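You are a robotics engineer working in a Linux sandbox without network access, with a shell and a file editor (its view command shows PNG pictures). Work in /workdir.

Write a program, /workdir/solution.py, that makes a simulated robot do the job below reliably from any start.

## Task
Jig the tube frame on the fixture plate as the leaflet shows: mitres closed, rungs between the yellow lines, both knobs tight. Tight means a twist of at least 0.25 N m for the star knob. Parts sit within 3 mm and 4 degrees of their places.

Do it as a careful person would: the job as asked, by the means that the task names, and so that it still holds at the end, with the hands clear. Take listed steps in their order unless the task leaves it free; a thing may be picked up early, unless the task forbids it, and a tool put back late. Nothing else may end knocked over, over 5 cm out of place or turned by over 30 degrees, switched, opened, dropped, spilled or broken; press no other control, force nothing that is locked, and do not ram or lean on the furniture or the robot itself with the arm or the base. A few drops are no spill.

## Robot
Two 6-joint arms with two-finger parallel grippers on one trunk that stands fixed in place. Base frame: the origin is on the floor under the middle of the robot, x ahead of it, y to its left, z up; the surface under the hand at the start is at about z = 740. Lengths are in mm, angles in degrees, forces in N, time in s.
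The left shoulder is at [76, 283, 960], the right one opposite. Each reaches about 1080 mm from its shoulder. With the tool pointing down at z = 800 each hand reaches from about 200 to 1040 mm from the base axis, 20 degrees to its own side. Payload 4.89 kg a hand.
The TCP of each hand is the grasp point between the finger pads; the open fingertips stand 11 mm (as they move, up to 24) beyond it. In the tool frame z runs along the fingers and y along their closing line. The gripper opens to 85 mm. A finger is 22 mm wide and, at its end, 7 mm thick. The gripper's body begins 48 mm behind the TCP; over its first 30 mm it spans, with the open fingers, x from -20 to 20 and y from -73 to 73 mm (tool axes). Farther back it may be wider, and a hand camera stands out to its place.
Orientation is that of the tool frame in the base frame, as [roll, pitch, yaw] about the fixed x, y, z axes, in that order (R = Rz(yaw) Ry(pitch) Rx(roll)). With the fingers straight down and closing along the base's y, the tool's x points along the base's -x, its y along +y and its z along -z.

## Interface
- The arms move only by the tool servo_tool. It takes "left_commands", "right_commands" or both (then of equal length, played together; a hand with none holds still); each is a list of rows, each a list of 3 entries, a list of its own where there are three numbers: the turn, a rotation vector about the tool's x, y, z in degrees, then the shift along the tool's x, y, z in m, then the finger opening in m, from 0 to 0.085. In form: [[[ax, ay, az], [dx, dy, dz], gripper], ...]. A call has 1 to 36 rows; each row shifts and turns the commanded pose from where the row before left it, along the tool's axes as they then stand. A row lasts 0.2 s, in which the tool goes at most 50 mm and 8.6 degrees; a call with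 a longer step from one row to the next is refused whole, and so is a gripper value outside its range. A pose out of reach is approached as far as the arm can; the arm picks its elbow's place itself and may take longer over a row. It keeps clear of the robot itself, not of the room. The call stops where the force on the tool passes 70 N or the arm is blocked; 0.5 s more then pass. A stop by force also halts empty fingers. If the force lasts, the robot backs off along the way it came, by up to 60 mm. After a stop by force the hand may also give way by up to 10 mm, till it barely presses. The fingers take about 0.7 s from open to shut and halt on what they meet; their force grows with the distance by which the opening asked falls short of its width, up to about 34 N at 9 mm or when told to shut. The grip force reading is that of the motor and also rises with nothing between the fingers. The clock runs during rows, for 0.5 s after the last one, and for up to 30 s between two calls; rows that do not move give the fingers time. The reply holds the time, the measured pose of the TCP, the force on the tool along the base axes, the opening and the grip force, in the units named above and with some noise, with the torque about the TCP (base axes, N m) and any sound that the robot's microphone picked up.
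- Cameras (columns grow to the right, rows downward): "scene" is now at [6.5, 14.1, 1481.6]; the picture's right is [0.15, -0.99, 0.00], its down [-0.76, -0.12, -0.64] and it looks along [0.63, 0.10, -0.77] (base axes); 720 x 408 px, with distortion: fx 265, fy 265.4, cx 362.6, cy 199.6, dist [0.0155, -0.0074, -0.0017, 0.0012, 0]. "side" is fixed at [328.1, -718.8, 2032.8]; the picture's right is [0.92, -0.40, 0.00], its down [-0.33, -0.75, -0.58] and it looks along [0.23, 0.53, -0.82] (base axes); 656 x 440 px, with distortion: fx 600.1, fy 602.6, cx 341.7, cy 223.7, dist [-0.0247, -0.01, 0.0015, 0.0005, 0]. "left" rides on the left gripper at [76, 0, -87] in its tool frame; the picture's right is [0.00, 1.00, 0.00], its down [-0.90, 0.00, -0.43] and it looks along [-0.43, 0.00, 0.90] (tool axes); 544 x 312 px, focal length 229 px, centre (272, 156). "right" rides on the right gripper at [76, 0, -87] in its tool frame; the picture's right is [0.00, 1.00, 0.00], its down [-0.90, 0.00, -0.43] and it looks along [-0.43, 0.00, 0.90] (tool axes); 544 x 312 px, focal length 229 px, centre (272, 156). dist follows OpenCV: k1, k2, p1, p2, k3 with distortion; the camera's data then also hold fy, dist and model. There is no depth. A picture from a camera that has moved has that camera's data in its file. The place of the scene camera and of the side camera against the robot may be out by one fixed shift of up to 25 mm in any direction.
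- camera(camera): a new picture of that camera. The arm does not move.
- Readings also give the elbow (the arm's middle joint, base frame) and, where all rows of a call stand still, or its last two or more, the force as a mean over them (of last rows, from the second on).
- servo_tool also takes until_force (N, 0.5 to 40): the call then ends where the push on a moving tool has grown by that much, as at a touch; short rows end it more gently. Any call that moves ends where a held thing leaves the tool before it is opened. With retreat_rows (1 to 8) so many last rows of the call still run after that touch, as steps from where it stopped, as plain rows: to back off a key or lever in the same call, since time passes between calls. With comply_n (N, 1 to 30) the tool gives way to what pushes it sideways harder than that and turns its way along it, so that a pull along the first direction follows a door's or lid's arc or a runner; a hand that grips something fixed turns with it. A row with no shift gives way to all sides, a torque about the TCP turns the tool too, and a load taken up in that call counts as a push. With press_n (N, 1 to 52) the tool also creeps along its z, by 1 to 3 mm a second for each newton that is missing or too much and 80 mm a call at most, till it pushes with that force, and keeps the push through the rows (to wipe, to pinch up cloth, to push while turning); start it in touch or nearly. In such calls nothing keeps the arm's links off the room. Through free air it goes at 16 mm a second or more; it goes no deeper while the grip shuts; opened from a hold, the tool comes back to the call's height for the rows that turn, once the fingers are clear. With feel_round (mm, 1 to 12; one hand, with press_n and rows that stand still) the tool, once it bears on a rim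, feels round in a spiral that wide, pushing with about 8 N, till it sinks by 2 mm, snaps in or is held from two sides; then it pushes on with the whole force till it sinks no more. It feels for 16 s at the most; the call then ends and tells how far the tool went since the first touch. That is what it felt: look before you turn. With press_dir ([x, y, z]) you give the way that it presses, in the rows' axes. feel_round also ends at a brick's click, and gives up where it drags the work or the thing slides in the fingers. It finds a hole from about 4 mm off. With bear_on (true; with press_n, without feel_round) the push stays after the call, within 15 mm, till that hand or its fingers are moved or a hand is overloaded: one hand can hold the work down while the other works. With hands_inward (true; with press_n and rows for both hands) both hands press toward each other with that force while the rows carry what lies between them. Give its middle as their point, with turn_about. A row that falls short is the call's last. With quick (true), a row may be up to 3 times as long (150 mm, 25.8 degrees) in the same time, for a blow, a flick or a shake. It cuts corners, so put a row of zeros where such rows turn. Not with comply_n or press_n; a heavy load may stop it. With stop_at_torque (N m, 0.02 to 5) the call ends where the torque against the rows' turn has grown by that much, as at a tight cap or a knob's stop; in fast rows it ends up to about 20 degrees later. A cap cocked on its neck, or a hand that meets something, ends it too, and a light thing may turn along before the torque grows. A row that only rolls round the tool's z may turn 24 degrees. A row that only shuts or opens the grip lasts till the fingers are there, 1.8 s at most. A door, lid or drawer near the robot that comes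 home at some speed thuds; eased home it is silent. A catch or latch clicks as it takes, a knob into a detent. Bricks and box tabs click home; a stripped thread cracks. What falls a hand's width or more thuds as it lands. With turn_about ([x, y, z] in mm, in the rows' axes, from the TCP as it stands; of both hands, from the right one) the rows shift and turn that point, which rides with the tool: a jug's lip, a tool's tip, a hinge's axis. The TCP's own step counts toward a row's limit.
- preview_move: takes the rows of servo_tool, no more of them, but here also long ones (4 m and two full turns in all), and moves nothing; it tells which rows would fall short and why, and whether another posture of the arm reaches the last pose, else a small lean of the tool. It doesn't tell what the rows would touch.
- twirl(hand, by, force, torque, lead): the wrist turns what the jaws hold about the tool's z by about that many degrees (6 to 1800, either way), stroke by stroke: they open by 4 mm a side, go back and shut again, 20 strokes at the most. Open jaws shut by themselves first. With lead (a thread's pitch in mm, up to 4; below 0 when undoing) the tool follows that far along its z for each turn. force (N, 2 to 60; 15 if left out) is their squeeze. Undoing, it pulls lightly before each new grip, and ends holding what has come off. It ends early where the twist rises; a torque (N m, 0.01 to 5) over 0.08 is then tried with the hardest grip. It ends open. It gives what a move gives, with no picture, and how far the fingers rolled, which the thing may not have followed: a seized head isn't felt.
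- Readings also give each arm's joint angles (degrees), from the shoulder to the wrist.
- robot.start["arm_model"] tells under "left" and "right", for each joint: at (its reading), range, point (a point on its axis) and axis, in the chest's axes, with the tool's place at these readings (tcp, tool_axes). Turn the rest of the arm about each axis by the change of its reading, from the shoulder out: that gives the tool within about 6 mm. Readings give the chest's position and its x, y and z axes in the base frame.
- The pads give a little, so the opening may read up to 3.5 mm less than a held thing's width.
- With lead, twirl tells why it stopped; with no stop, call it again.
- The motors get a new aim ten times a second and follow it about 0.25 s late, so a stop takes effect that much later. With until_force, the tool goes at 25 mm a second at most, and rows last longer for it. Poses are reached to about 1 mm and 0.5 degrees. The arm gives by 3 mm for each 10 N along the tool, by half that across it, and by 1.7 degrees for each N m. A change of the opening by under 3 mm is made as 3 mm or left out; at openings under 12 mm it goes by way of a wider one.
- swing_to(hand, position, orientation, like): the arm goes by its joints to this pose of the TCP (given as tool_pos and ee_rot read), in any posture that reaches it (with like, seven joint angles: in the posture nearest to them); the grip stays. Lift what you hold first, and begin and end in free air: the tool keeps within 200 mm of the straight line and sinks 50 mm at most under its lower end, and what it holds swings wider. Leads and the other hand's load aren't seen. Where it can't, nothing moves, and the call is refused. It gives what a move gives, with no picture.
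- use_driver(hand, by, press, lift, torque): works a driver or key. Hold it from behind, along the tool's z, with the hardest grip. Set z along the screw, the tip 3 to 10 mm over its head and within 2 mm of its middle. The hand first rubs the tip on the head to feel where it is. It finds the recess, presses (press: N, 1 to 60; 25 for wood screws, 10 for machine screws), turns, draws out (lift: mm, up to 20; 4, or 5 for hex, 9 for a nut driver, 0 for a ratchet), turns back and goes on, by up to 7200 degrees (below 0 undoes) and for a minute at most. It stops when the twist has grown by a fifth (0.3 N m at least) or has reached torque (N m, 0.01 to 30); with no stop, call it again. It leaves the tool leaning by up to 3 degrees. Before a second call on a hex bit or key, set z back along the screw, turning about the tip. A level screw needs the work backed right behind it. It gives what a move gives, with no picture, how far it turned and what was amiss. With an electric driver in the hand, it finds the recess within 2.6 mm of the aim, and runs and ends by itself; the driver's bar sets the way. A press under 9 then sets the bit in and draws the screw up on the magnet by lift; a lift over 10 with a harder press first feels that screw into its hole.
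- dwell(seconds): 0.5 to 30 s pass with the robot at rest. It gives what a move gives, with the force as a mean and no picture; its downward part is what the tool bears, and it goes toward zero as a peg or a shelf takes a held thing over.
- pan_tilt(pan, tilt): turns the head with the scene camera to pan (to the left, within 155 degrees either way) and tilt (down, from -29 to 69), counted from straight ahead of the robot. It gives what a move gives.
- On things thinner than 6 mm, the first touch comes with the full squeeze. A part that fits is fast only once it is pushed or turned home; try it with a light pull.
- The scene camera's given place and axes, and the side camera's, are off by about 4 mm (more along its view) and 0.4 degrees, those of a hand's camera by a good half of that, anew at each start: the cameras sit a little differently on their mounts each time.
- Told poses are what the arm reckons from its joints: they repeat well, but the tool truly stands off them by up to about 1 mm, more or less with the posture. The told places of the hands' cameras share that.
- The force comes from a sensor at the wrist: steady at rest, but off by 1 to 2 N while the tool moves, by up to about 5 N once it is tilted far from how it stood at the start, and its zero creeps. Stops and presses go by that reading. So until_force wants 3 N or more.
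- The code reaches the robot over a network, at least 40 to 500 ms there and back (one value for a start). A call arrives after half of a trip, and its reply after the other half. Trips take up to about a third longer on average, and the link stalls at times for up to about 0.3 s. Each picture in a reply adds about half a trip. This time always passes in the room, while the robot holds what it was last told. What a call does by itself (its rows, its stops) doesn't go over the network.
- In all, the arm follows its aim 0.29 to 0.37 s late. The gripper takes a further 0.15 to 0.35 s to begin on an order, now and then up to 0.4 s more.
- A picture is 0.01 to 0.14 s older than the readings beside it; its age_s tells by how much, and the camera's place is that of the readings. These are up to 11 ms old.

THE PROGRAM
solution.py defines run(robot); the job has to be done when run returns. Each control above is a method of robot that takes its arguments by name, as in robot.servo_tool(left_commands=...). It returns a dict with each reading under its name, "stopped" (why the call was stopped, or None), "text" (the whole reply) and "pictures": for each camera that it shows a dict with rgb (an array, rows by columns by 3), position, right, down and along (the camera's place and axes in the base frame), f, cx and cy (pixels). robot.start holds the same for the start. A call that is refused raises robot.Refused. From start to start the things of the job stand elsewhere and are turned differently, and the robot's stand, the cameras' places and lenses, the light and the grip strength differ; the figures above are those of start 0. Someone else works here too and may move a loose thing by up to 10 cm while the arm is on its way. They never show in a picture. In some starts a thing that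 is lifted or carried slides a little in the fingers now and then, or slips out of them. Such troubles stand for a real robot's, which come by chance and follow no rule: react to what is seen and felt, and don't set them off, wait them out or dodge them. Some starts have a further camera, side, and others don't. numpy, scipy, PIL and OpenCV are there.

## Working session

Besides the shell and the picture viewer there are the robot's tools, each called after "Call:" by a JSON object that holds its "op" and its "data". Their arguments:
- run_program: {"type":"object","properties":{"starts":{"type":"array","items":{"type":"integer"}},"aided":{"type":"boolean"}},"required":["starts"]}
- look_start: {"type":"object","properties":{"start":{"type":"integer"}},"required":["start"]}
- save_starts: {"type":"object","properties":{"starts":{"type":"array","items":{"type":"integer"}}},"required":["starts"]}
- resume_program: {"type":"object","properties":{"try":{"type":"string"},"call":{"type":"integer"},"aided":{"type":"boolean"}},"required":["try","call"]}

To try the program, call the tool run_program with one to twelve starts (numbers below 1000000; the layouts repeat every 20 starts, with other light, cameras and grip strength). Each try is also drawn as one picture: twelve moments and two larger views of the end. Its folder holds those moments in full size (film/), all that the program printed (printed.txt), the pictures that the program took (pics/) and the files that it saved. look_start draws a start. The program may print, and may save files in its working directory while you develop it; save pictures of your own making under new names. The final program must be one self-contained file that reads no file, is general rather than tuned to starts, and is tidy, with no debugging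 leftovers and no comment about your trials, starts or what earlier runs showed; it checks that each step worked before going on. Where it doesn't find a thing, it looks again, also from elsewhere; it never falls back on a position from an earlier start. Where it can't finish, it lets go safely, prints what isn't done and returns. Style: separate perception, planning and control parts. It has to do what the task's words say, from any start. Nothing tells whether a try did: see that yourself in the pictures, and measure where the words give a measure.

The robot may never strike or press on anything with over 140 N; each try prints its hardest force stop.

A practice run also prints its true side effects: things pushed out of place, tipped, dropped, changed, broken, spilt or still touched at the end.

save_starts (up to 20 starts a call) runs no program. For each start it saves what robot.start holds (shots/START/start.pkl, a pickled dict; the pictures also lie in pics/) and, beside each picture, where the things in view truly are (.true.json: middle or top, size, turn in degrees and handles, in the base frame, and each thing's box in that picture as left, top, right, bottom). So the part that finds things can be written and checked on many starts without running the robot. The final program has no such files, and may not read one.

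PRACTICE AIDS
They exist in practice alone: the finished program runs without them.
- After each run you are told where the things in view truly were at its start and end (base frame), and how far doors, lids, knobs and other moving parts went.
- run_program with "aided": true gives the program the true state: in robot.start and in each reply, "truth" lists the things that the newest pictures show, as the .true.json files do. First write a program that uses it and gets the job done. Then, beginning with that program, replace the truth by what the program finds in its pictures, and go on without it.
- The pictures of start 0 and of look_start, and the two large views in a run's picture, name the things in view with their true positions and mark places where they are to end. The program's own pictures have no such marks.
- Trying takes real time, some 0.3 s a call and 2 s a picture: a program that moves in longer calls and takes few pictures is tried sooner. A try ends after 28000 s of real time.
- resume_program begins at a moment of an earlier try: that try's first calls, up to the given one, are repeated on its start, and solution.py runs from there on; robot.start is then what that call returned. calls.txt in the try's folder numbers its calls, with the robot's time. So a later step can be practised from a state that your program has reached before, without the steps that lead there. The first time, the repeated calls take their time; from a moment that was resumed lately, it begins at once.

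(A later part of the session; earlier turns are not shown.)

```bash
                    for spot, costs in goals for cost, hand, grasp in picks if (hand, id(grasp.tool)) in costs]
            if legs:
                return min(legs, key=lambda leg: leg.cost)
            halfway = halfway or list(spots(between))
            goals = [(spot, costs) for spot, costs in halfway if any(costs.keys() & other for _, other in goals)]
        return None

    def resting_spot(self, part, hand, in_hand, width):
        """A free spot where the hand can set down what it holds, or None."""
        return next((spot for spot in self.free_spots(part)
                     if self.put_cost(part, hand, raised(spot, 8) @ inverse(in_hand), width) is not None), None)

'''),
("self.picks(part, moves[-1] @ part.pose))","self.picks(part, moves[-1] @ part.pose, grasps))"),
('''        tools = [fingertips_on(part.pose[:3, 3], yaw, pitch) for pitch in (0, 16, 32, 40) for yaw in (0, 45, -45, 90, -90)]
''','''        grasps = grasps_of(part.shape) if tilt_of(part.pose) < 45 else turning_grasps_of(part.shape)
        top = skin[np.argmin(np.linalg.norm(skin - (part.middle + 40 * Z), axis=1))]
        tools = [fingertips_on(top, yaw, pitch) for pitch in (0, 16, 32, 40) for yaw in (0, 45, -45, 90, -90)]
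'''),
(('    def next_step(',None),'''    def next_step(self, place):
        """The next leg or drag toward filling the place, or None. A fallen part is cleared first."""
        loose = self.bench.loose(place.shape)
        plans = (lambda part: self.direct(part, part.pose, place), lambda part: self.staged(part, place))
        for parts, more in (([part for part in loose if not part.on_table], (self.righting, self.drag)), (loose, ())):
            for plan in plans + more:
                steps = [step for step in map(plan, parts) if step]
                if steps:
                    return min(steps, key=lambda step: step.cost)
        return next(filter(None, map(self.drag, loose)), None)

    def lift_needed(self, pose, points, floor, part):
        """How far the pose has to be raised to keep the points over the floor and clear of all things."""
        points = apply(pose, points)
        lift = max(0.0, floor - points[:, 2].min())
        while (lack := CARRY_GAP - self.bench.clearance(points + lift * Z, part)) > 0:
            lift += max(lack, 4.0)
        return lift

    def route(self, hand, start, goal, opening, part=None, in_hand=None):
        """Waypoints that keep just clear of the things below, so that a slip ends in a short fall; or None."""
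        kinematics, points = self.kinematics[hand], hand_skin(round(opening))
        floor = TABLE_Z + 60
        if part is not None:
            skin = carried_skin(part.shape, in_hand)
            points, floor = np.vstack([points, skin]), TABLE_Z + 22 - 0.7 * CARRY_DROOP * part.shape.radius
        routes = []
        for detour in (0, 90, 200):
            drawn = [shift(*(detour * unit((kinematics.base - pose[:3, 3]) * (1, 1, 0)))) @ pose for pose in (start, goal)]
            corners = [start, *drawn, goal] if detour else [start, goal]
            poses = [start] + [pose for a, b in zip(corners, corners[1:]) for pose in kinematics.line(a, b, 22)]
            lifts = np.array([self.lift_needed(pose, points, floor, part) for pose in poses])
            apart = np.abs(np.subtract.outer(np.arange(len(poses)), np.arange(len(poses))))
            lifts = (lifts - 12 * np.maximum(apart - 1, 0)).max(axis=1)
            poses = [kinematics.within_reach(raised(pose, lift)) for pose, lift in zip(poses, lifts)]
            if all(kinematics.slack(pose) > -4 and self.bench.clearance(apply(pose, points), part) > CARRY_GAP / 2
                   for pose in poses[1:]):
                routes.append((lifts.max() + detour / 4, poses + [goal]))
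                if lifts.max() < 110:
                    break
        return min(routes, key=lambda route: route[0])[1] if routes else None
'''),
('"part hand tool offset"','"part hand tool offset cost"'),
("return Drag(part, hand, tool, distance * heading(yaw))","return Drag(part, hand, tool, distance * heading(yaw), distance)"),
("        while self.wrist(pose)[0] > self.span - 12:","        while self.wrist(pose)[0] > self.span - 9:"),
("3 * (part.shape.depth in (25, 12))","3 * (rests is TIPPING)"),
)
sub('src/5_control.py',
("self.part = self.in_hand = None","self.part = self.in_hand = self.grip_width = None"),
("self.width < GRIPS[self.part.shape].width - 8","self.width < self.grip_width - 7"),
('''    def settle(self''','''    def arrive(self, *goals, step=45.0):
        """Go through the goals and see that the last one is reached."""
        self.move(*goals, step=step, rest=1)
        error = pose_twist(inverse(self.pose) @ goals[-1])
        if np.linalg.norm(error[:3]) > 6 or np.linalg.norm(error[3:]) > 3:
            print("    short", error)  # DBG
            self.command = self.pose
            raise Trouble("the arm has fallen short")

    def settle(self'''),
('''        self.play([self.command] * 2, press_n=8, feel_round=2)
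        self.command = self.pose
''','''        """Feel round under a light push; then turn the held part back to how it stood."""
        before = self.part.pose
        self.play([self.command] * 2, press_n=8, feel_round=2)
        self.command = self.pose
        self.move(shift(*(self.part.pose - before)[:3, 3]) @ before @ inverse(self.in_hand), until_force=12)
'''),
('''        part, self.part = self.part, None
        self.set_opening(GRIPS[part.shape].width + 9)
''','''        """Open the fingers a little and draw them back from the part."""
        self.part = None
        self.set_opening(self.grip_width + 9)
        self.move(self.command @ shift(z=-30), self.kinematics.within_reach(backed_off(self.command)), rest=1)
'''),
)
sub('src/6_job.py',
("        arm.move(*route, step=25 if arm.part else 45, rest=1)","        arm.arrive(*(route if arm.part else route[::2] + route[-2:]), step=26 if arm.part else 49)"),
("rest = hand_pose((420, SIDE[arm.hand] * 480, 1050), 0)","rest = hand_pose((350, SIDE[arm.hand] * 680, 1060), 0)"),
('''            if self.planner.route(hand, arm.command, pose, FULL_OPENING):
                self.travel(arm, pose)
                views.append(arm.look())
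''','''            try:
                self.travel(arm, pose)
            except Trouble as trouble:
                print(f"On the way to a viewpoint: {trouble}.")
            else:
                views.append(arm.look())
'''),
(('        centre = np.r_[point[:2], TABLE_Z]','    # ----- Handling'),'''        centre = np.r_[point[:2], TABLE_Z]
        if SIDE[hand] * centre[1] < -170:
            hand = next(other for other in HANDS if other != hand)
        update_bench(self.bench, self.tour(hand, centre, CLOSE_VIEWS), centre, reach)

    def search(self):
        """Look over the whole table and bring the bench up to date."""
        centre = self.bench.plate[:3, 3]
        for hand in HANDS:
            views = self.tour(hand, centre, PLATE_VIEWS[:2] + TABLE_VIEWS + SPARE_VIEWS)
            update_bench(self.bench, views, centre + (0, SIDE[hand] * 280, 0), 460)

'''),
(('        self.travel(arm, raised(part.pose @ shift(z=30)','        fit = refit('),"        self.travel(arm, backed_off(part.pose @ grasp.tool))\n"),
("        tool, above = part.pose @ grasp.tool, part.pose @ shift(z=30) @ grasp.tool\n","        tool = part.pose @ grasp.tool\n        above = tool @ shift(z=-30)\n"),
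('''            if arm.move(tool @ inverse(arm.pose) @ arm.command, step=5, until_force=6):
                raise Trouble("the fingers met something")
''','''            if arm.move(tool @ inverse(arm.pose) @ arm.command, step=5, until_force=6):
                print("    met", pose_twist(inverse(tool) @ arm.pose), arm.force, arm.torque)  # DBG
                if (inverse(tool) @ arm.pose)[2, 3] < -3:
                    raise Trouble("the fingers met something")
                arm.move(raised(arm.command, 2))
'''),
("abs(arm.width - GRIPS[part.shape].width) > 4","abs(arm.width - grasp.width) > 4"),
("        arm.part, arm.in_hand = part, inverse(grasp.held)","        arm.part, arm.in_hand, arm.grip_width = part, inverse(grasp.held), grasp.width"),
('''        parts = sum((part.solids for part in self.bench.parts), Solids())
        plate = register_plate(view, self.bench.plate, parts.grown(1.0))''','''        plate = register_plate(view, self.bench.plate, self.bench.solids_of_parts().grown(1.0))'''),
('''        if gap() > 2.5 and shape in (BAR, STOP):
''','''        if 2.5 < gap() < WAYS_IN[shape][0][2] - 5.5 and shape in (BAR, STOP):
            arm.push(-(gap() + 4) * Z, 14, step=2)
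            print("    again gap %.1f" % gap(), pose_twist(inverse(target) @ arm.part.pose), arm.force, arm.torque)  # DBG
        if gap() > 2.5 and shape in (BAR, STOP):
'''),
(('    def set_down(','    def drag('),'''    def set_down(self, arm, spot):
        """Stand the held part on the table by touch and let it go."""
        part = arm.part
        self.travel(arm, raised(spot, 20) @ inverse(arm.in_hand))
        arm.push(-26 * Z, 5)
        if tilt_of(spot) > 5:
            arm.move(raised(arm.command, 2))
        part.pose = spot
        arm.release()
        part.pose = spot

    def transfer(self, arm, leg):
        """Take a part to a spot on the table or to its place, and see that it stays there."""
        part = leg.part
        self.take(arm, leg)
        if leg.place is None:
            self.set_down(arm, leg.target)
            if not leg.grasp.seats and tilt_of(leg.target) > 5:
                self.review(arm.hand, part.middle, part)
            return
        if not self.bench.on_stud(part, leg.place):
            self.seat(arm, leg)
        if part.shape is KNOB:
            part.tight = arm.screw_down()
            arm.rise(LOOK_HEIGHT)
        else:
            arm.release()
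        part.pose, view = leg.target, arm.look()
        tie_to_plate(self.bench, view)
        fit = fit_known(self.bench, part, [view])
        print("    seated", pose_twist(inverse(part.pose) @ fit.pose)[[0, 1, 5]], "s%.2f w%.2f n%d" % fit[1:])  # DBG
        if fit.support > 0.55:
            part.pose = fit.pose
            self.bench.note_seated()
        if part.place is None:
            raise Trouble("it needs a closer look")

'''),
("        part.pose = spot\n        arm.release()\n","        arm.release()\n"),
("            if not leg.grasp.seats and tilt_of(leg.target) > 5:","            if tilt_of(leg.target) > 5:"),
("    def review(self, hand, point, reach=220):","    def review(self, hand, point, lost=None, reach=220):"),
('''bring the bench up to date there."""
        centre''','''bring the bench up to date there; a lost part is sought afresh."""
        self.bench.parts = [part for part in self.bench.parts if part is not lost]
        centre'''),
("self.planner.resting_spot(arm.part, arm.hand, arm.in_hand)","self.planner.resting_spot(arm.part, arm.hand, arm.in_hand, arm.grip_width)"),
("            self.review(arm.hand, step.part.middle)","            self.review(arm.hand, step.part.middle, None if step.part.tight else step.part)"),
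)
sub('src/4_planning.py',("SHORT: -1.6}","SHORT: -1.2}"))
sub('dev/rec.py',("def _review2(self, hand, point, *a):\n    _states[_rec.n] = dict(_snap(self), review=(hand, point))\n    _review(self, hand, point, *a)",
"def _review2(self, hand, point, lost=None):\n    self.bench.parts = [p for p in self.bench.parts if p is not lost]\n    n = _rec.n; _states[n] = dict(_snap(self), review=(hand, point))\n    _review(self, hand, point)\n    _states[n]['end'] = _rec.n; _states[n]['truth'] = [t for d in _rec.shots if d['call'] > n for t in d['truth'] or []]; _flush()"))
E
./build.sh dev && python3 dev/t3.py 0 4 15 | cut -c1-520
cat > dev/t7.py <<'E'
# offline: replay reviews of a run.  t7.py run [calls]
from off import *
import sol_lib as S
def load(run):
    return pickle.load(open(f'runs/{run}/shots.pkl','rb'))
def bench_from(st):
    b=Bench(); b.furnish(st['plate'],st['leaflet'])
    for name,pose,place in st['parts']:
        p=Part(next(s for s in PART_SHAPES if s.name==name),pose); p.place=next((q for q in PLACES if q.name==place),None); b.parts.append(p)
    return b
def views_of(D,n,k=4):
    V=[]
    for d in [d for d in D['shots'] if d['call']>n][:k]:
        v=mkview(d,d['wood']); v.correct(d['mount']); V.append(v)
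    return V,[t for d in D['shots'] if n<d['call']<=V[-1].call for t in d['truth']]
if __name__=='__main__':
  run=sys.argv[1]; D=load(run); calls=[int(c) for c in sys.argv[2:]]; S.VERBOSE=len(calls)==1; ims=[]
  for n,st in D['states'].items():
    if 'review' not in st or (calls and n not in calls): continue
    b=bench_from(st); point=st['review'][1]; V,T=views_of(D,n)
    if not any(b.missing(s) for s in PART_SHAPES): b.parts.remove(min(b.parts,key=lambda p:np.linalg.norm(p.middle-point)))
    for v in V: tie_to_plate(b,v)
    for sh in filter(b.missing,PART_SHAPES):
        t=time.time(); f=find_fallen(sh,b,V,np.r_[point[:2],740],220)
        known=[p.middle for p in b.parts if p.shape is sh]
        tt={tuple(x['centre'])+(x['tilt'],) for x in T if x['name']==NAMES[sh] and all(np.linalg.norm(k-x['centre'])>8 for k in known)}
        print(run,n,sh.name,f and (apply(f.pose,sh.middle).round(),round(tilt_of(f.pose)),'s%.2f e%.2f n%d'%f[1:]),'true',tt,'%.0fs'%(time.time()-t),flush=True)
        if calls: ims+=[draw(v,[(sh,f.pose)] if f else [],1.5) for v in V]
  if ims: mont(ims,'pics/a.png',2)
E
for s in 3 7 9 15; do python3 dev/t7.py 013_start$s; done
```

```text
1800 solution.py
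0 [10.  0.] 1.8 stop:r c0.0 o18 t0 det | stop:r c0.0 o18 t0 det | stop:l c0.0 o18 t0 det | stop:l c3.6 o18 t7 det | tube:l c0.0 o18 t0 det | tube:l c1.0 o12 t0 det | tube:l c0.0 o18 t0 det | tube:l c2.1 o18 t0 det | rung:l c0.0 o18 t0 det | rung:l c0.0 o18 t0 det | bar:l c0.0 o18 t0 det | bar:r c0.2 o18 t0 det | knob:r c0.0 o18 t0 det | knob:r c0.1 o18 t0 det
4 [10. -5.] 1.4 stop:r c0.0 o18 t0 det | stop:r c0.0 o18 t0 det | stop:r c0.0 o18 t0 det | stop:r c0.1 o18 t0 det | tube:r c0.1 o18 t0 det | tube:l c1.0 o12 t0 det | tube:r c1.6 o18 t0 det | tube:l c0.8 o18 t0 det | rung:l c0.1 o18 t0 det | rung:l c0.1 o18 t0 det | bar:r c0.0 o18 t0 det | bar:l c1.0 o18 t0 det | knob:r c0.0 o18 t0 det | knob:r c0.0 o18 t0 det
15 [11.  0.] 4.8 stop:r c0.0 o18 t0 det | stop:r c0.6 o18 t0 det | stop:r c2.2 o18 t7 det | stop:r>S c5.6 o18 t15 det | stop:l c0.0 o18 t0 det | tube:l c2.2 o18 t0 det | tube:l c1.0 o12 t0 det | tube:l c0.9 o18 t0 det | tube:l>S c0.0 o18 t0 det | tube:l c0.0 o18 t0 det | rung:l c0.1 o18 t0 det | rung:l c0.1 o18 t0 det | bar:r c5.6 o12 t15 det | DRAG left t40 [-79.  13.   0.] | bar:l>S c7.0 o18 t10 det | bar:l c0.0 o18 t0 det | knob:r c0.0 o18 t0 det | knob:r>S c0.3 o18 t0 det | knob:l c0.0 o18 t0 det
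013_start3 107 corner stop None true {(548.0, 72.0, 756.0, 0)} 4s
013_start3 138 long tube (array([749., 335., 751.]), 1, 's1.00 e1.00 n935') true {(749.0, 334.0, 752.0, 0)} 4s
013_start3 251 rung None true {(933.0, 413.0, 752.0, 0)} 3s
013_start3 281 clamp bar (array([934., 161., 746.]), 1, 's1.00 e1.00 n437') true {(935.0, 159.0, 746.0, 0)} 5s
013_start3 296 clamp bar (array([935., 161., 746.]), 1, 's1.00 e1.00 n412') true {(935.0, 159.0, 746.0, 0)} 5s
013_start7 169 short tube (array([700., 363., 752.]), 1, 's1.00 e1.00 n584') true {(700.0, 363.0, 752.0, 0)} 4s
013_start7 185 short tube (array([705., 190., 751.]), 3, 's0.92 e0.86 n584') true {(705.0, 190.0, 752.0, 0)} 4s
013_start7 238 rung (array([977., 302., 751.]), 2, 's1.00 e1.00 n441') true {(977.0, 302.0, 752.0, 180)} 3s
013_start7 282 clamp bar (array([ 676., -199.,  793.]), 0, 's0.96 e1.00 n645') true {(676.0, -199.0, 793.0, 0)} 5s
013_start9 169 short tube (array([460.,  -0., 751.]), 3, 's0.96 e1.00 n584') true {(460.0, 1.0, 752.0, 0)} 4s
013_start9 192 short tube (array([460.,  -1., 751.]), 3, 's0.98 e0.98 n584') true {(460.0, 0.0, 752.0, 0)} 4s
013_start9 250 rung None true {(745.0, 298.0, 752.0, 90)} 4s
013_start9 333 star knob (array([ 823., -507.,  760.]), 119, 's0.75 e1.00 n144') true {(826.0, -506.0, 753.0, 0)} 4s
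013_start15 89 corner stop (array([ 996., -226.,  754.]), 1, 's0.76 e1.00 n666') true {(997.0, -226.0, 756.0, 0)} 4s
013_start15 116 corner stop (array([570.,  17., 775.]), 64, 's0.85 e1.00 n653') true {(571.0, 17.0, 775.0, 64)} 4s
```

```bash
cd /workdir && wc -l src/*.py && cat src/1_geometry.py src/2_bench.py
```

```text
  288 src/1_geometry.py
  115 src/2_bench.py
  509 src/3_perception.py
  356 src/4_planning.py
  134 src/5_control.py
  311 src/6_job.py
 1713 total
"""Jig the tube frame on the fixture plate, in the order of the leaflet.

Corner stops, long tubes, short tubes, rungs, clamp bars, star knobs. Every part
is located with a hand camera before it is gripped, measured in the fingers
against the plate's holes before it is lowered, and inspected after release.
Poses are 4 x 4 matrices in the base frame; lengths are mm, angles degrees.
"""
from collections import Counter, namedtuple
from functools import cached_property, lru_cache
from itertools import islice, product

import cv2
import numpy as np
from scipy.ndimage import map_coordinates
from scipy.optimize import least_squares
from scipy.spatial import ConvexHull
from scipy.spatial.transform import Rotation

# =============================================================================
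# Geometry: poses, solids and the shapes of the things
# =============================================================================

X, Y, Z = np.eye(3)
TABLE_Z = 740.0
HANDS = ("right", "left")
SIDE = {"left": 1, "right": -1}


def unit(vector):
    return vector / np.linalg.norm(vector)


def shift(x=0.0, y=0.0, z=0.0):
    pose = np.eye(4)
    pose[:3, 3] = x, y, z
    return pose


def turn(axis, degrees):
    pose = np.eye(4)
    pose[:3, :3] = cv2.Rodrigues(np.radians(degrees) * np.asarray(axis, float))[0]
    return pose


def flat_pose(x, y, z, yaw):
    return shift(x, y, z) @ turn(Z, yaw)


def twist_pose(twist):
    """The pose with shift twist[:3] and rotation vector twist[3:]."""
    return shift(*twist[:3]) @ turn(twist[3:], 1.0)


def pose_twist(pose):
    return np.r_[pose[:3, 3], Rotation.from_matrix(pose[:3, :3]).as_rotvec(degrees=True)]


def inverse(pose):
    result = np.eye(4)
    result[:3, :3] = pose[:3, :3].T
    result[:3, 3] = -pose[:3, 3] @ pose[:3, :3]
    return result


def apply(pose, points):
    return np.asarray(points, float) @ pose[:3, :3].T + pose[:3, 3]


def yaw_of(pose):
    return np.degrees(np.arctan2(pose[1, 0], pose[0, 0]))


def tilt_of(pose):
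    return np.degrees(np.arccos(np.clip(pose[2, 2], -1, 1)))


def raised(pose, height):
    return shift(z=height) @ pose


def heading(yaw):
    return turn(Z, yaw)[:3, 0]


def rectangle(half_x, half_y):
    return np.array([(-half_x, -half_y), (half_x, -half_y), (half_x, half_y), (-half_x, half_y)], float)


def circle(x, y, radius, count):
    angle = np.arange(count) * 2 * np.pi / count
    return np.c_[x + radius * np.cos(angle), y + radius * np.sin(angle)]


def prism(outline, low, high):
    return np.array([(x, y, z) for x, y in outline for z in (low, high)], float)


class Solids:
    """A union of convex solids, each given by its planes (normal, offset)."""

    def __init__(self, blocks=()):
        self.blocks = list(blocks)

    @classmethod
    def around(cls, *corner_sets):
        return cls(np.unique(ConvexHull(corners).equations.round(6), axis=0) for corners in corner_sets)

    def __add__(self, other):
        return Solids(self.blocks + other.blocks)

    def moved(self, pose):
        back = inverse(pose)
        return Solids(block @ back for block in self.blocks)

    def grown(self, margin):
        return Solids(block - (0, 0, 0, margin) for block in self.blocks)

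    def distance(self, points):
        """A lower bound of each point's distance; negative inside."""
        least = np.full(len(points), np.inf)
        for block in self.blocks:
            least = np.minimum(least, (block[:, :3] @ points.T + block[:, 3:]).max(axis=0))
        return least

    def hide(self, eye, points):
        """Which points lie behind or in a solid, as seen from the eye."""
        hidden = np.zeros(len(points), bool)
        for block in self.blocks:
            near, far = block[:, :3] @ eye[:, None] + block[:, 3:], block[:, :3] @ points.T + block[:, 3:]
            maybe = ~((near > 0) & (far > 0)).any(axis=0)
            if maybe.any():
                far = far[:, maybe]
                crossing = near / np.where(near == far, 1e-9, near - far)
                enter = np.where(near > 0, crossing, 0.0).max(axis=0)
                leave = np.where((near <= 0) & (far > 0), crossing, 1.0).min(axis=0)
                hidden[maybe] |= enter < leave
        return hidden


def surface_points(corners, spacing):
    """Points spread over the surface of the corners' convex hull."""
    points = []
    for triangle in corners[ConvexHull(corners).simplices]:
        count = int(np.linalg.norm(triangle - np.roll(triangle, 1, 0), axis=1).max() / spacing) + 1
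        weights = [(i, j, count - i - j) for i in range(count + 1) for j in range(count + 1 - i)]
        points.append(np.array(weights) @ triangle / count)
    points = np.vstack(points)
    keep = np.unique(np.round(points / spacing), axis=0, return_index=True)[1]
    return np.vstack([corners, points[keep]])


class Shape:
    """An upright prism with its top face at z = 0 and round pegs below, and the edges that a camera can see of it.

    Each edge sample has a point, a tangent and the normals of the two faces that
    meet there. Marks (holes, pin heads, painted lines) are edges within a face.
    """

    def __init__(self, name, tone, outline, depth, convex=None, foot=(), pegs=(), rings=(), lines=(),
                 spacing=2.5, turns=1, smooth=False):
        self.name, self.tone, self.depth, self.turns = name, tone, depth, turns
        self.outline = np.array(outline, float)
        self.body = [prism(piece, -depth, 0) for piece in convex or [outline]]
        self.pieces = self.body + list(foot) + [prism(circle(x, y, radius, 8), -depth - length, -depth)
                                                for x, y, radius, length in pegs]
        self.solids = Solids.around(*self.pieces)
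        self.corners = np.vstack(self.pieces)
        self.height = -self.corners[:, 2].min()
        self.middle = (self.corners.min(axis=0) + self.corners.max(axis=0)) / 2
        self.radius = np.linalg.norm(self.corners - self.middle, axis=1).max()
        samples = self._body_edges(spacing, smooth) + self._peg_edges(pegs) + self._marks(rings, lines, spacing)
        self.points, self.tangents, self.face_a, self.face_b, self.edge_ids = map(np.array, zip(*samples))
        self.is_mark, self.is_peg = self.edge_ids < 0, self.points[:, 2] < -depth - 1

    @cached_property
    def skin(self):
        return np.vstack([surface_points(piece, 6.0) for piece in self.pieces])

    @staticmethod
    def _along(start, end, spacing):
        length = np.linalg.norm(end - start)
        inset = min(2.0 / length, 0.5)
        count = max(1, int(round((length - 4) / min(spacing, length / 8))) + 1) if inset < 0.5 else 1
        return [(start + t * (end - start), (end - start) / length) for t in np.linspace(inset, 1 - inset, count)]

    def _body_edges(self, spacing, smooth):
        top = np.c_[self.outline, np.zeros(len(self.outline))]
        sides = [unit(np.cross(end - start, Z)) for start, end in zip(top, np.roll(top, -1, 0))]
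        low, samples = -self.depth * Z, []
        for i, (start, end) in enumerate(zip(top, np.roll(top, -1, 0))):
            edges = [(start, end, Z, sides[i]), (start + low, end + low, -Z, sides[i])]
            if not smooth:
                edges.append((start, start + low, sides[i - 1], sides[i]))
            for k, (a, b, face_a, face_b) in enumerate(edges):
                number = 3 * (i // 6 if smooth else i) + k
                samples += [(p, t, face_a, face_b, number) for p, t in self._along(a, b, spacing)]
        return samples

    def _peg_edges(self, pegs):
        return [(np.array([x + radius * px, y + radius * py, -self.depth - length]), np.array([-py, px, 0]),
                 -Z, np.array([px, py, 0]), 100 + number)
                for number, (x, y, radius, length) in enumerate(pegs) for px, py in circle(0, 0, 1, 16)]

    def _marks(self, rings, lines, spacing):
        samples = []
        for x, y, radius in rings:
            for px, py in circle(0, 0, 1, 20):
                point = np.array([x + radius * px, y + radius * py, 0])
                samples.append((point, np.array([-py, px, 0]), Z, Z, -1))
        for start, end in lines:
            samples += [(p, t, Z, Z, -2) for p, t in self._along(np.array(start), np.array(end), spacing)]
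        return samples


def rolled(shape, degrees):
    """The turn of a shape about its long axis."""
    return shift(*shape.middle) @ turn(X, degrees) @ shift(*-shape.middle)


def mitred_tube(name, length):
    half = length / 2
    return Shape(name, "steel", [(25 - half, -12.5), (half - 25, -12.5), (half, 12.5), (-half, 12.5)], 25)


STOP_PINS = ((0, 0), (50, 0), (0, 50))
STUDS = ((0, -100), (0, 100))
STUD_HEIGHT = 47.0
RUNG_Y = 50.0
STAR = circle(0, 0, 1, 36) * (18.4 + 1.13 * np.cos(np.arange(36) * np.pi / 3))[:, None]

STOP = Shape("corner stop", "blue", [(-12, -12), (62, -12), (62, 12), (12, 12), (12, 62), (-12, 62)], 20,
             convex=[rectangle(37, 12) + (25, 0), rectangle(12, 37) + (0, 25)],
             pegs=[(x, y, 7.5, 11) for x, y in STOP_PINS], rings=[(x, y, 5) for x, y in STOP_PINS])
LONG = mitred_tube("long tube", 324.5)
SHORT = mitred_tube("short tube", 174.4)
RUNG = Shape("rung", "steel", rectangle(62.25, 12.5), 25, turns=2)
BAR = Shape("clamp bar", "red", rectangle(85, 13), 12, rings=[(0, 0, 5.5)], turns=2)
KNOB = Shape("star knob", "black", STAR, 16, convex=[STAR[::6]], pegs=[(0, 0, 10, 10)],
             rings=[(0, 0, 5.1)], turns=6, smooth=True)
PLATE = Shape("fixture plate", "plate", rectangle(125, 200), 12, spacing=6.0, turns=2,
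              foot=[prism(rectangle(115, 190), -22, -12)],
              rings=[(x, y, 8) for x in range(-100, 101, 50) for y in range(-175, 176, 50)],
              lines=[((-60, side * RUNG_Y + offset, 0), (60, side * RUNG_Y + offset, 0))
                     for side in (-1, 1) for offset in (-16.5, -13.1, 13.1, 16.5)])
STUD_SOLIDS = Solids.around(*[prism(circle(x, y, 5.4, 8), 0, STUD_HEIGHT) for x, y in STUDS])
LEAFLET_SOLID = Solids.around(np.array([(x, y, z) for x, z in ((0, 0), (130, 267), (193, 0)) for y in (-211, 211)]))
PART_SHAPES = (STOP, LONG, SHORT, RUNG, BAR, KNOB)

HAND_DOWN = np.diag([-1.0, 1.0, -1.0, 1.0])
CAMERA_IN_TOOL = np.array([76.0, 0.0, -87.0])


def tip_reach(opening):
    """How far the fingertips stand beyond the TCP at this opening."""
    return np.sqrt(57.0 ** 2 - (opening / 2 - 4.9) ** 2) - 32.4


def finger_pieces(opening):
    pad, tip = opening / 2, tip_reach(opening)
    profiles = (
        (11.0, [(pad, tip), (pad + 7.5, tip), (pad + 10, tip - 12), (pad + 10, tip - 38), (pad, tip - 38)]),
        (14.0, [(pad + 2, tip - 35), (pad + 21, tip - 34), (pad + 31, tip - 42), (68, -72), (66, -90), (14, -90)]),
        (20.0, [(pad + 1, tip - 40), (pad + 15, tip - 40), (21, -85), (6, -85)]))
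    return [np.array([(x, side * y, z) for y, z in profile for x in (-half, half)])
            for side in (-1, 1) for half, profile in profiles]


@lru_cache(maxsize=None)
def finger_solids(opening):
    return Solids.around(*finger_pieces(opening))


@lru_cache(maxsize=None)
def hand_skin(opening):
    """Points on the fingers, the gripper's body, the camera and the wrist, in the tool frame."""
    body = [prism(circle(0, 0, 44, 10), -290, -62), prism(rectangle(82, 25) + (19, 0), -125, -68)]
    return np.vstack([surface_points(piece, 5.0) for piece in finger_pieces(opening)]
                     + [surface_points(piece, 14.0) for piece in body])


def hand_pose(point, yaw, pitch=0.0, roll=0.0):
    """A tool pose with the camera looking toward yaw; pitch swings the fingers that way."""
    return shift(*point) @ turn(Z, yaw) @ turn(Y, -pitch) @ turn(X, roll) @ HAND_DOWN


def camera_pose(point, yaw, pitch=0.0):
    """The tool pose that puts the hand's camera at this point."""
    return hand_pose(point, yaw, pitch) @ shift(*-CAMERA_IN_TOOL)


# =============================================================================
# The bench: the places that the leaflet shows and what is known of the table
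# =============================================================================

Place = namedtuple("Place", "name shape pose")

# In the leaflet's order, with poses in the plate's frame.
PLACES = [
    Place("near right corner stop", STOP, flat_pose(-100, -175, 20, 0)),
    Place("far right corner stop", STOP, flat_pose(100, -175, 20, 90)),
    Place("near left corner stop", STOP, flat_pose(-100, 175, 20, 270)),
    Place("far left corner stop", STOP, flat_pose(100, 175, 20, 180)),
    Place("far long tube", LONG, flat_pose(75, 0, 25, -90)),
    Place("near long tube", LONG, flat_pose(-75, 0, 25, 90)),
    Place("right short tube", SHORT, flat_pose(0, -150, 25, 180)),
    Place("left short tube", SHORT, flat_pose(0, 150, 25, 0)),
    Place("right rung", RUNG, flat_pose(0, -RUNG_Y, 25, 0)),
    Place("left rung", RUNG, flat_pose(0, RUNG_Y, 25, 0)),
    Place("right clamp bar", BAR, flat_pose(*STUDS[0], 37, 0)),
    Place("left clamp bar", BAR, flat_pose(*STUDS[1], 37, 0)),
    Place("right star knob", KNOB, flat_pose(*STUDS[0], 63, 0)),
    Place("left star knob", KNOB, flat_pose(*STUDS[1], 63, 0))]

PLACE_MM, PLACE_DEGREES = 2.7, 3.0


class Part:
    """A part as it was last seen, and the place that it is seated in, if any."""

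    def __init__(self, shape, pose):
        self.shape, self.pose = shape, pose
        self.place, self.tight = None, False

    @property
    def middle(self):
        return apply(self.pose, self.shape.middle)

    @property
    def solids(self):
        return self.shape.solids.moved(self.pose)

    @property
    def on_table(self):
        return tilt_of(self.pose) < 2 and abs(self.pose[2, 3] - self.shape.height - TABLE_Z) < 3


class Bench:
    """The plate, the leaflet and the parts."""

    def __init__(self):
        self.plate, self.fixed, self.parts = None, Solids(), []

    def furnish(self, plate, leaflet):
        self.plate, self.fixed = plate, (PLATE.solids + STUD_SOLIDS).moved(plate)
        if leaflet is not None:
            self.fixed += LEAFLET_SOLID.moved(leaflet)

    def solids_of_parts(self, without=None):
        return sum((part.solids for part in self.parts if part is not without), Solids())

    def solids(self, without=None):
        return self.fixed + self.solids_of_parts(without)

    def clearance(self, points, without=None):
        """The least distance of the points from the things on the table."""
        low, high = points.min(axis=0), points.max(axis=0)
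        least = self.fixed.distance(points).min()
        for part in self.parts:
            middle, reach = part.middle, part.shape.radius + 30
            if part is not without and (middle > low - reach).all() and (middle < high + reach).all():
                near = points[np.abs(points[:, 2] - middle[2]) < reach]
                least = min(least, part.solids.distance(near).min(initial=np.inf))
        return least

    def is_inside(self, point):
        """Whether the point lies well within the part of the table that the things stand on."""
        return (np.abs(point - self.plate[:3, 3])[:2] < (300, 480)).all() and point[0] > self.plate[0, 3] - 230

    def loose(self, shape):
        return [part for part in self.parts if part.shape is shape and part.place is None]

    def missing(self, shape):
        return sum(place.shape is shape for place in PLACES) - sum(part.shape is shape for part in self.parts)

    def open_places(self):
        return [place for place in PLACES if not any(part.place is place for part in self.parts)]

    def targets(self, place):
        """The poses that fill the place; a symmetric part has several."""
        return [self.plate @ place.pose @ turn(Z, 360 * k / place.shape.turns) for k in range(place.shape.turns)]

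    def misfit(self, pose, place):
        """How far a part with this pose is from the place, as mm and degrees."""
        middle = place.shape.middle
        errors = [inverse(target) @ pose for target in self.targets(place)]
        angle = min(np.linalg.norm(pose_twist(error)[3:]) for error in errors)
        return np.linalg.norm(apply(errors[0], middle) - middle), tilt_of(pose) if place.shape is KNOB else angle

    def fills(self, pose, place, leeway=1.0):
        distance, angle = self.misfit(pose, place)
        return distance < leeway * PLACE_MM and angle < leeway * PLACE_DEGREES

    def note_seated(self):
        """Give the open places to the parts that lie in them; a knob has to have been tightened."""
        for place in self.open_places():
            for part in self.loose(place.shape):
                if self.fills(part.pose, place) and (part.tight or part.shape is not KNOB):
                    part.place = place

    def on_stud(self, part, place):
        """Whether the part is a knob that has started on this place's stud."""
        offset = (part.pose - self.targets(place)[0])[:3, 3]
        return part.shape is KNOB and np.hypot(*offset[:2]) < 3 and offset[2] < 14 and tilt_of(part.pose) < 6
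```

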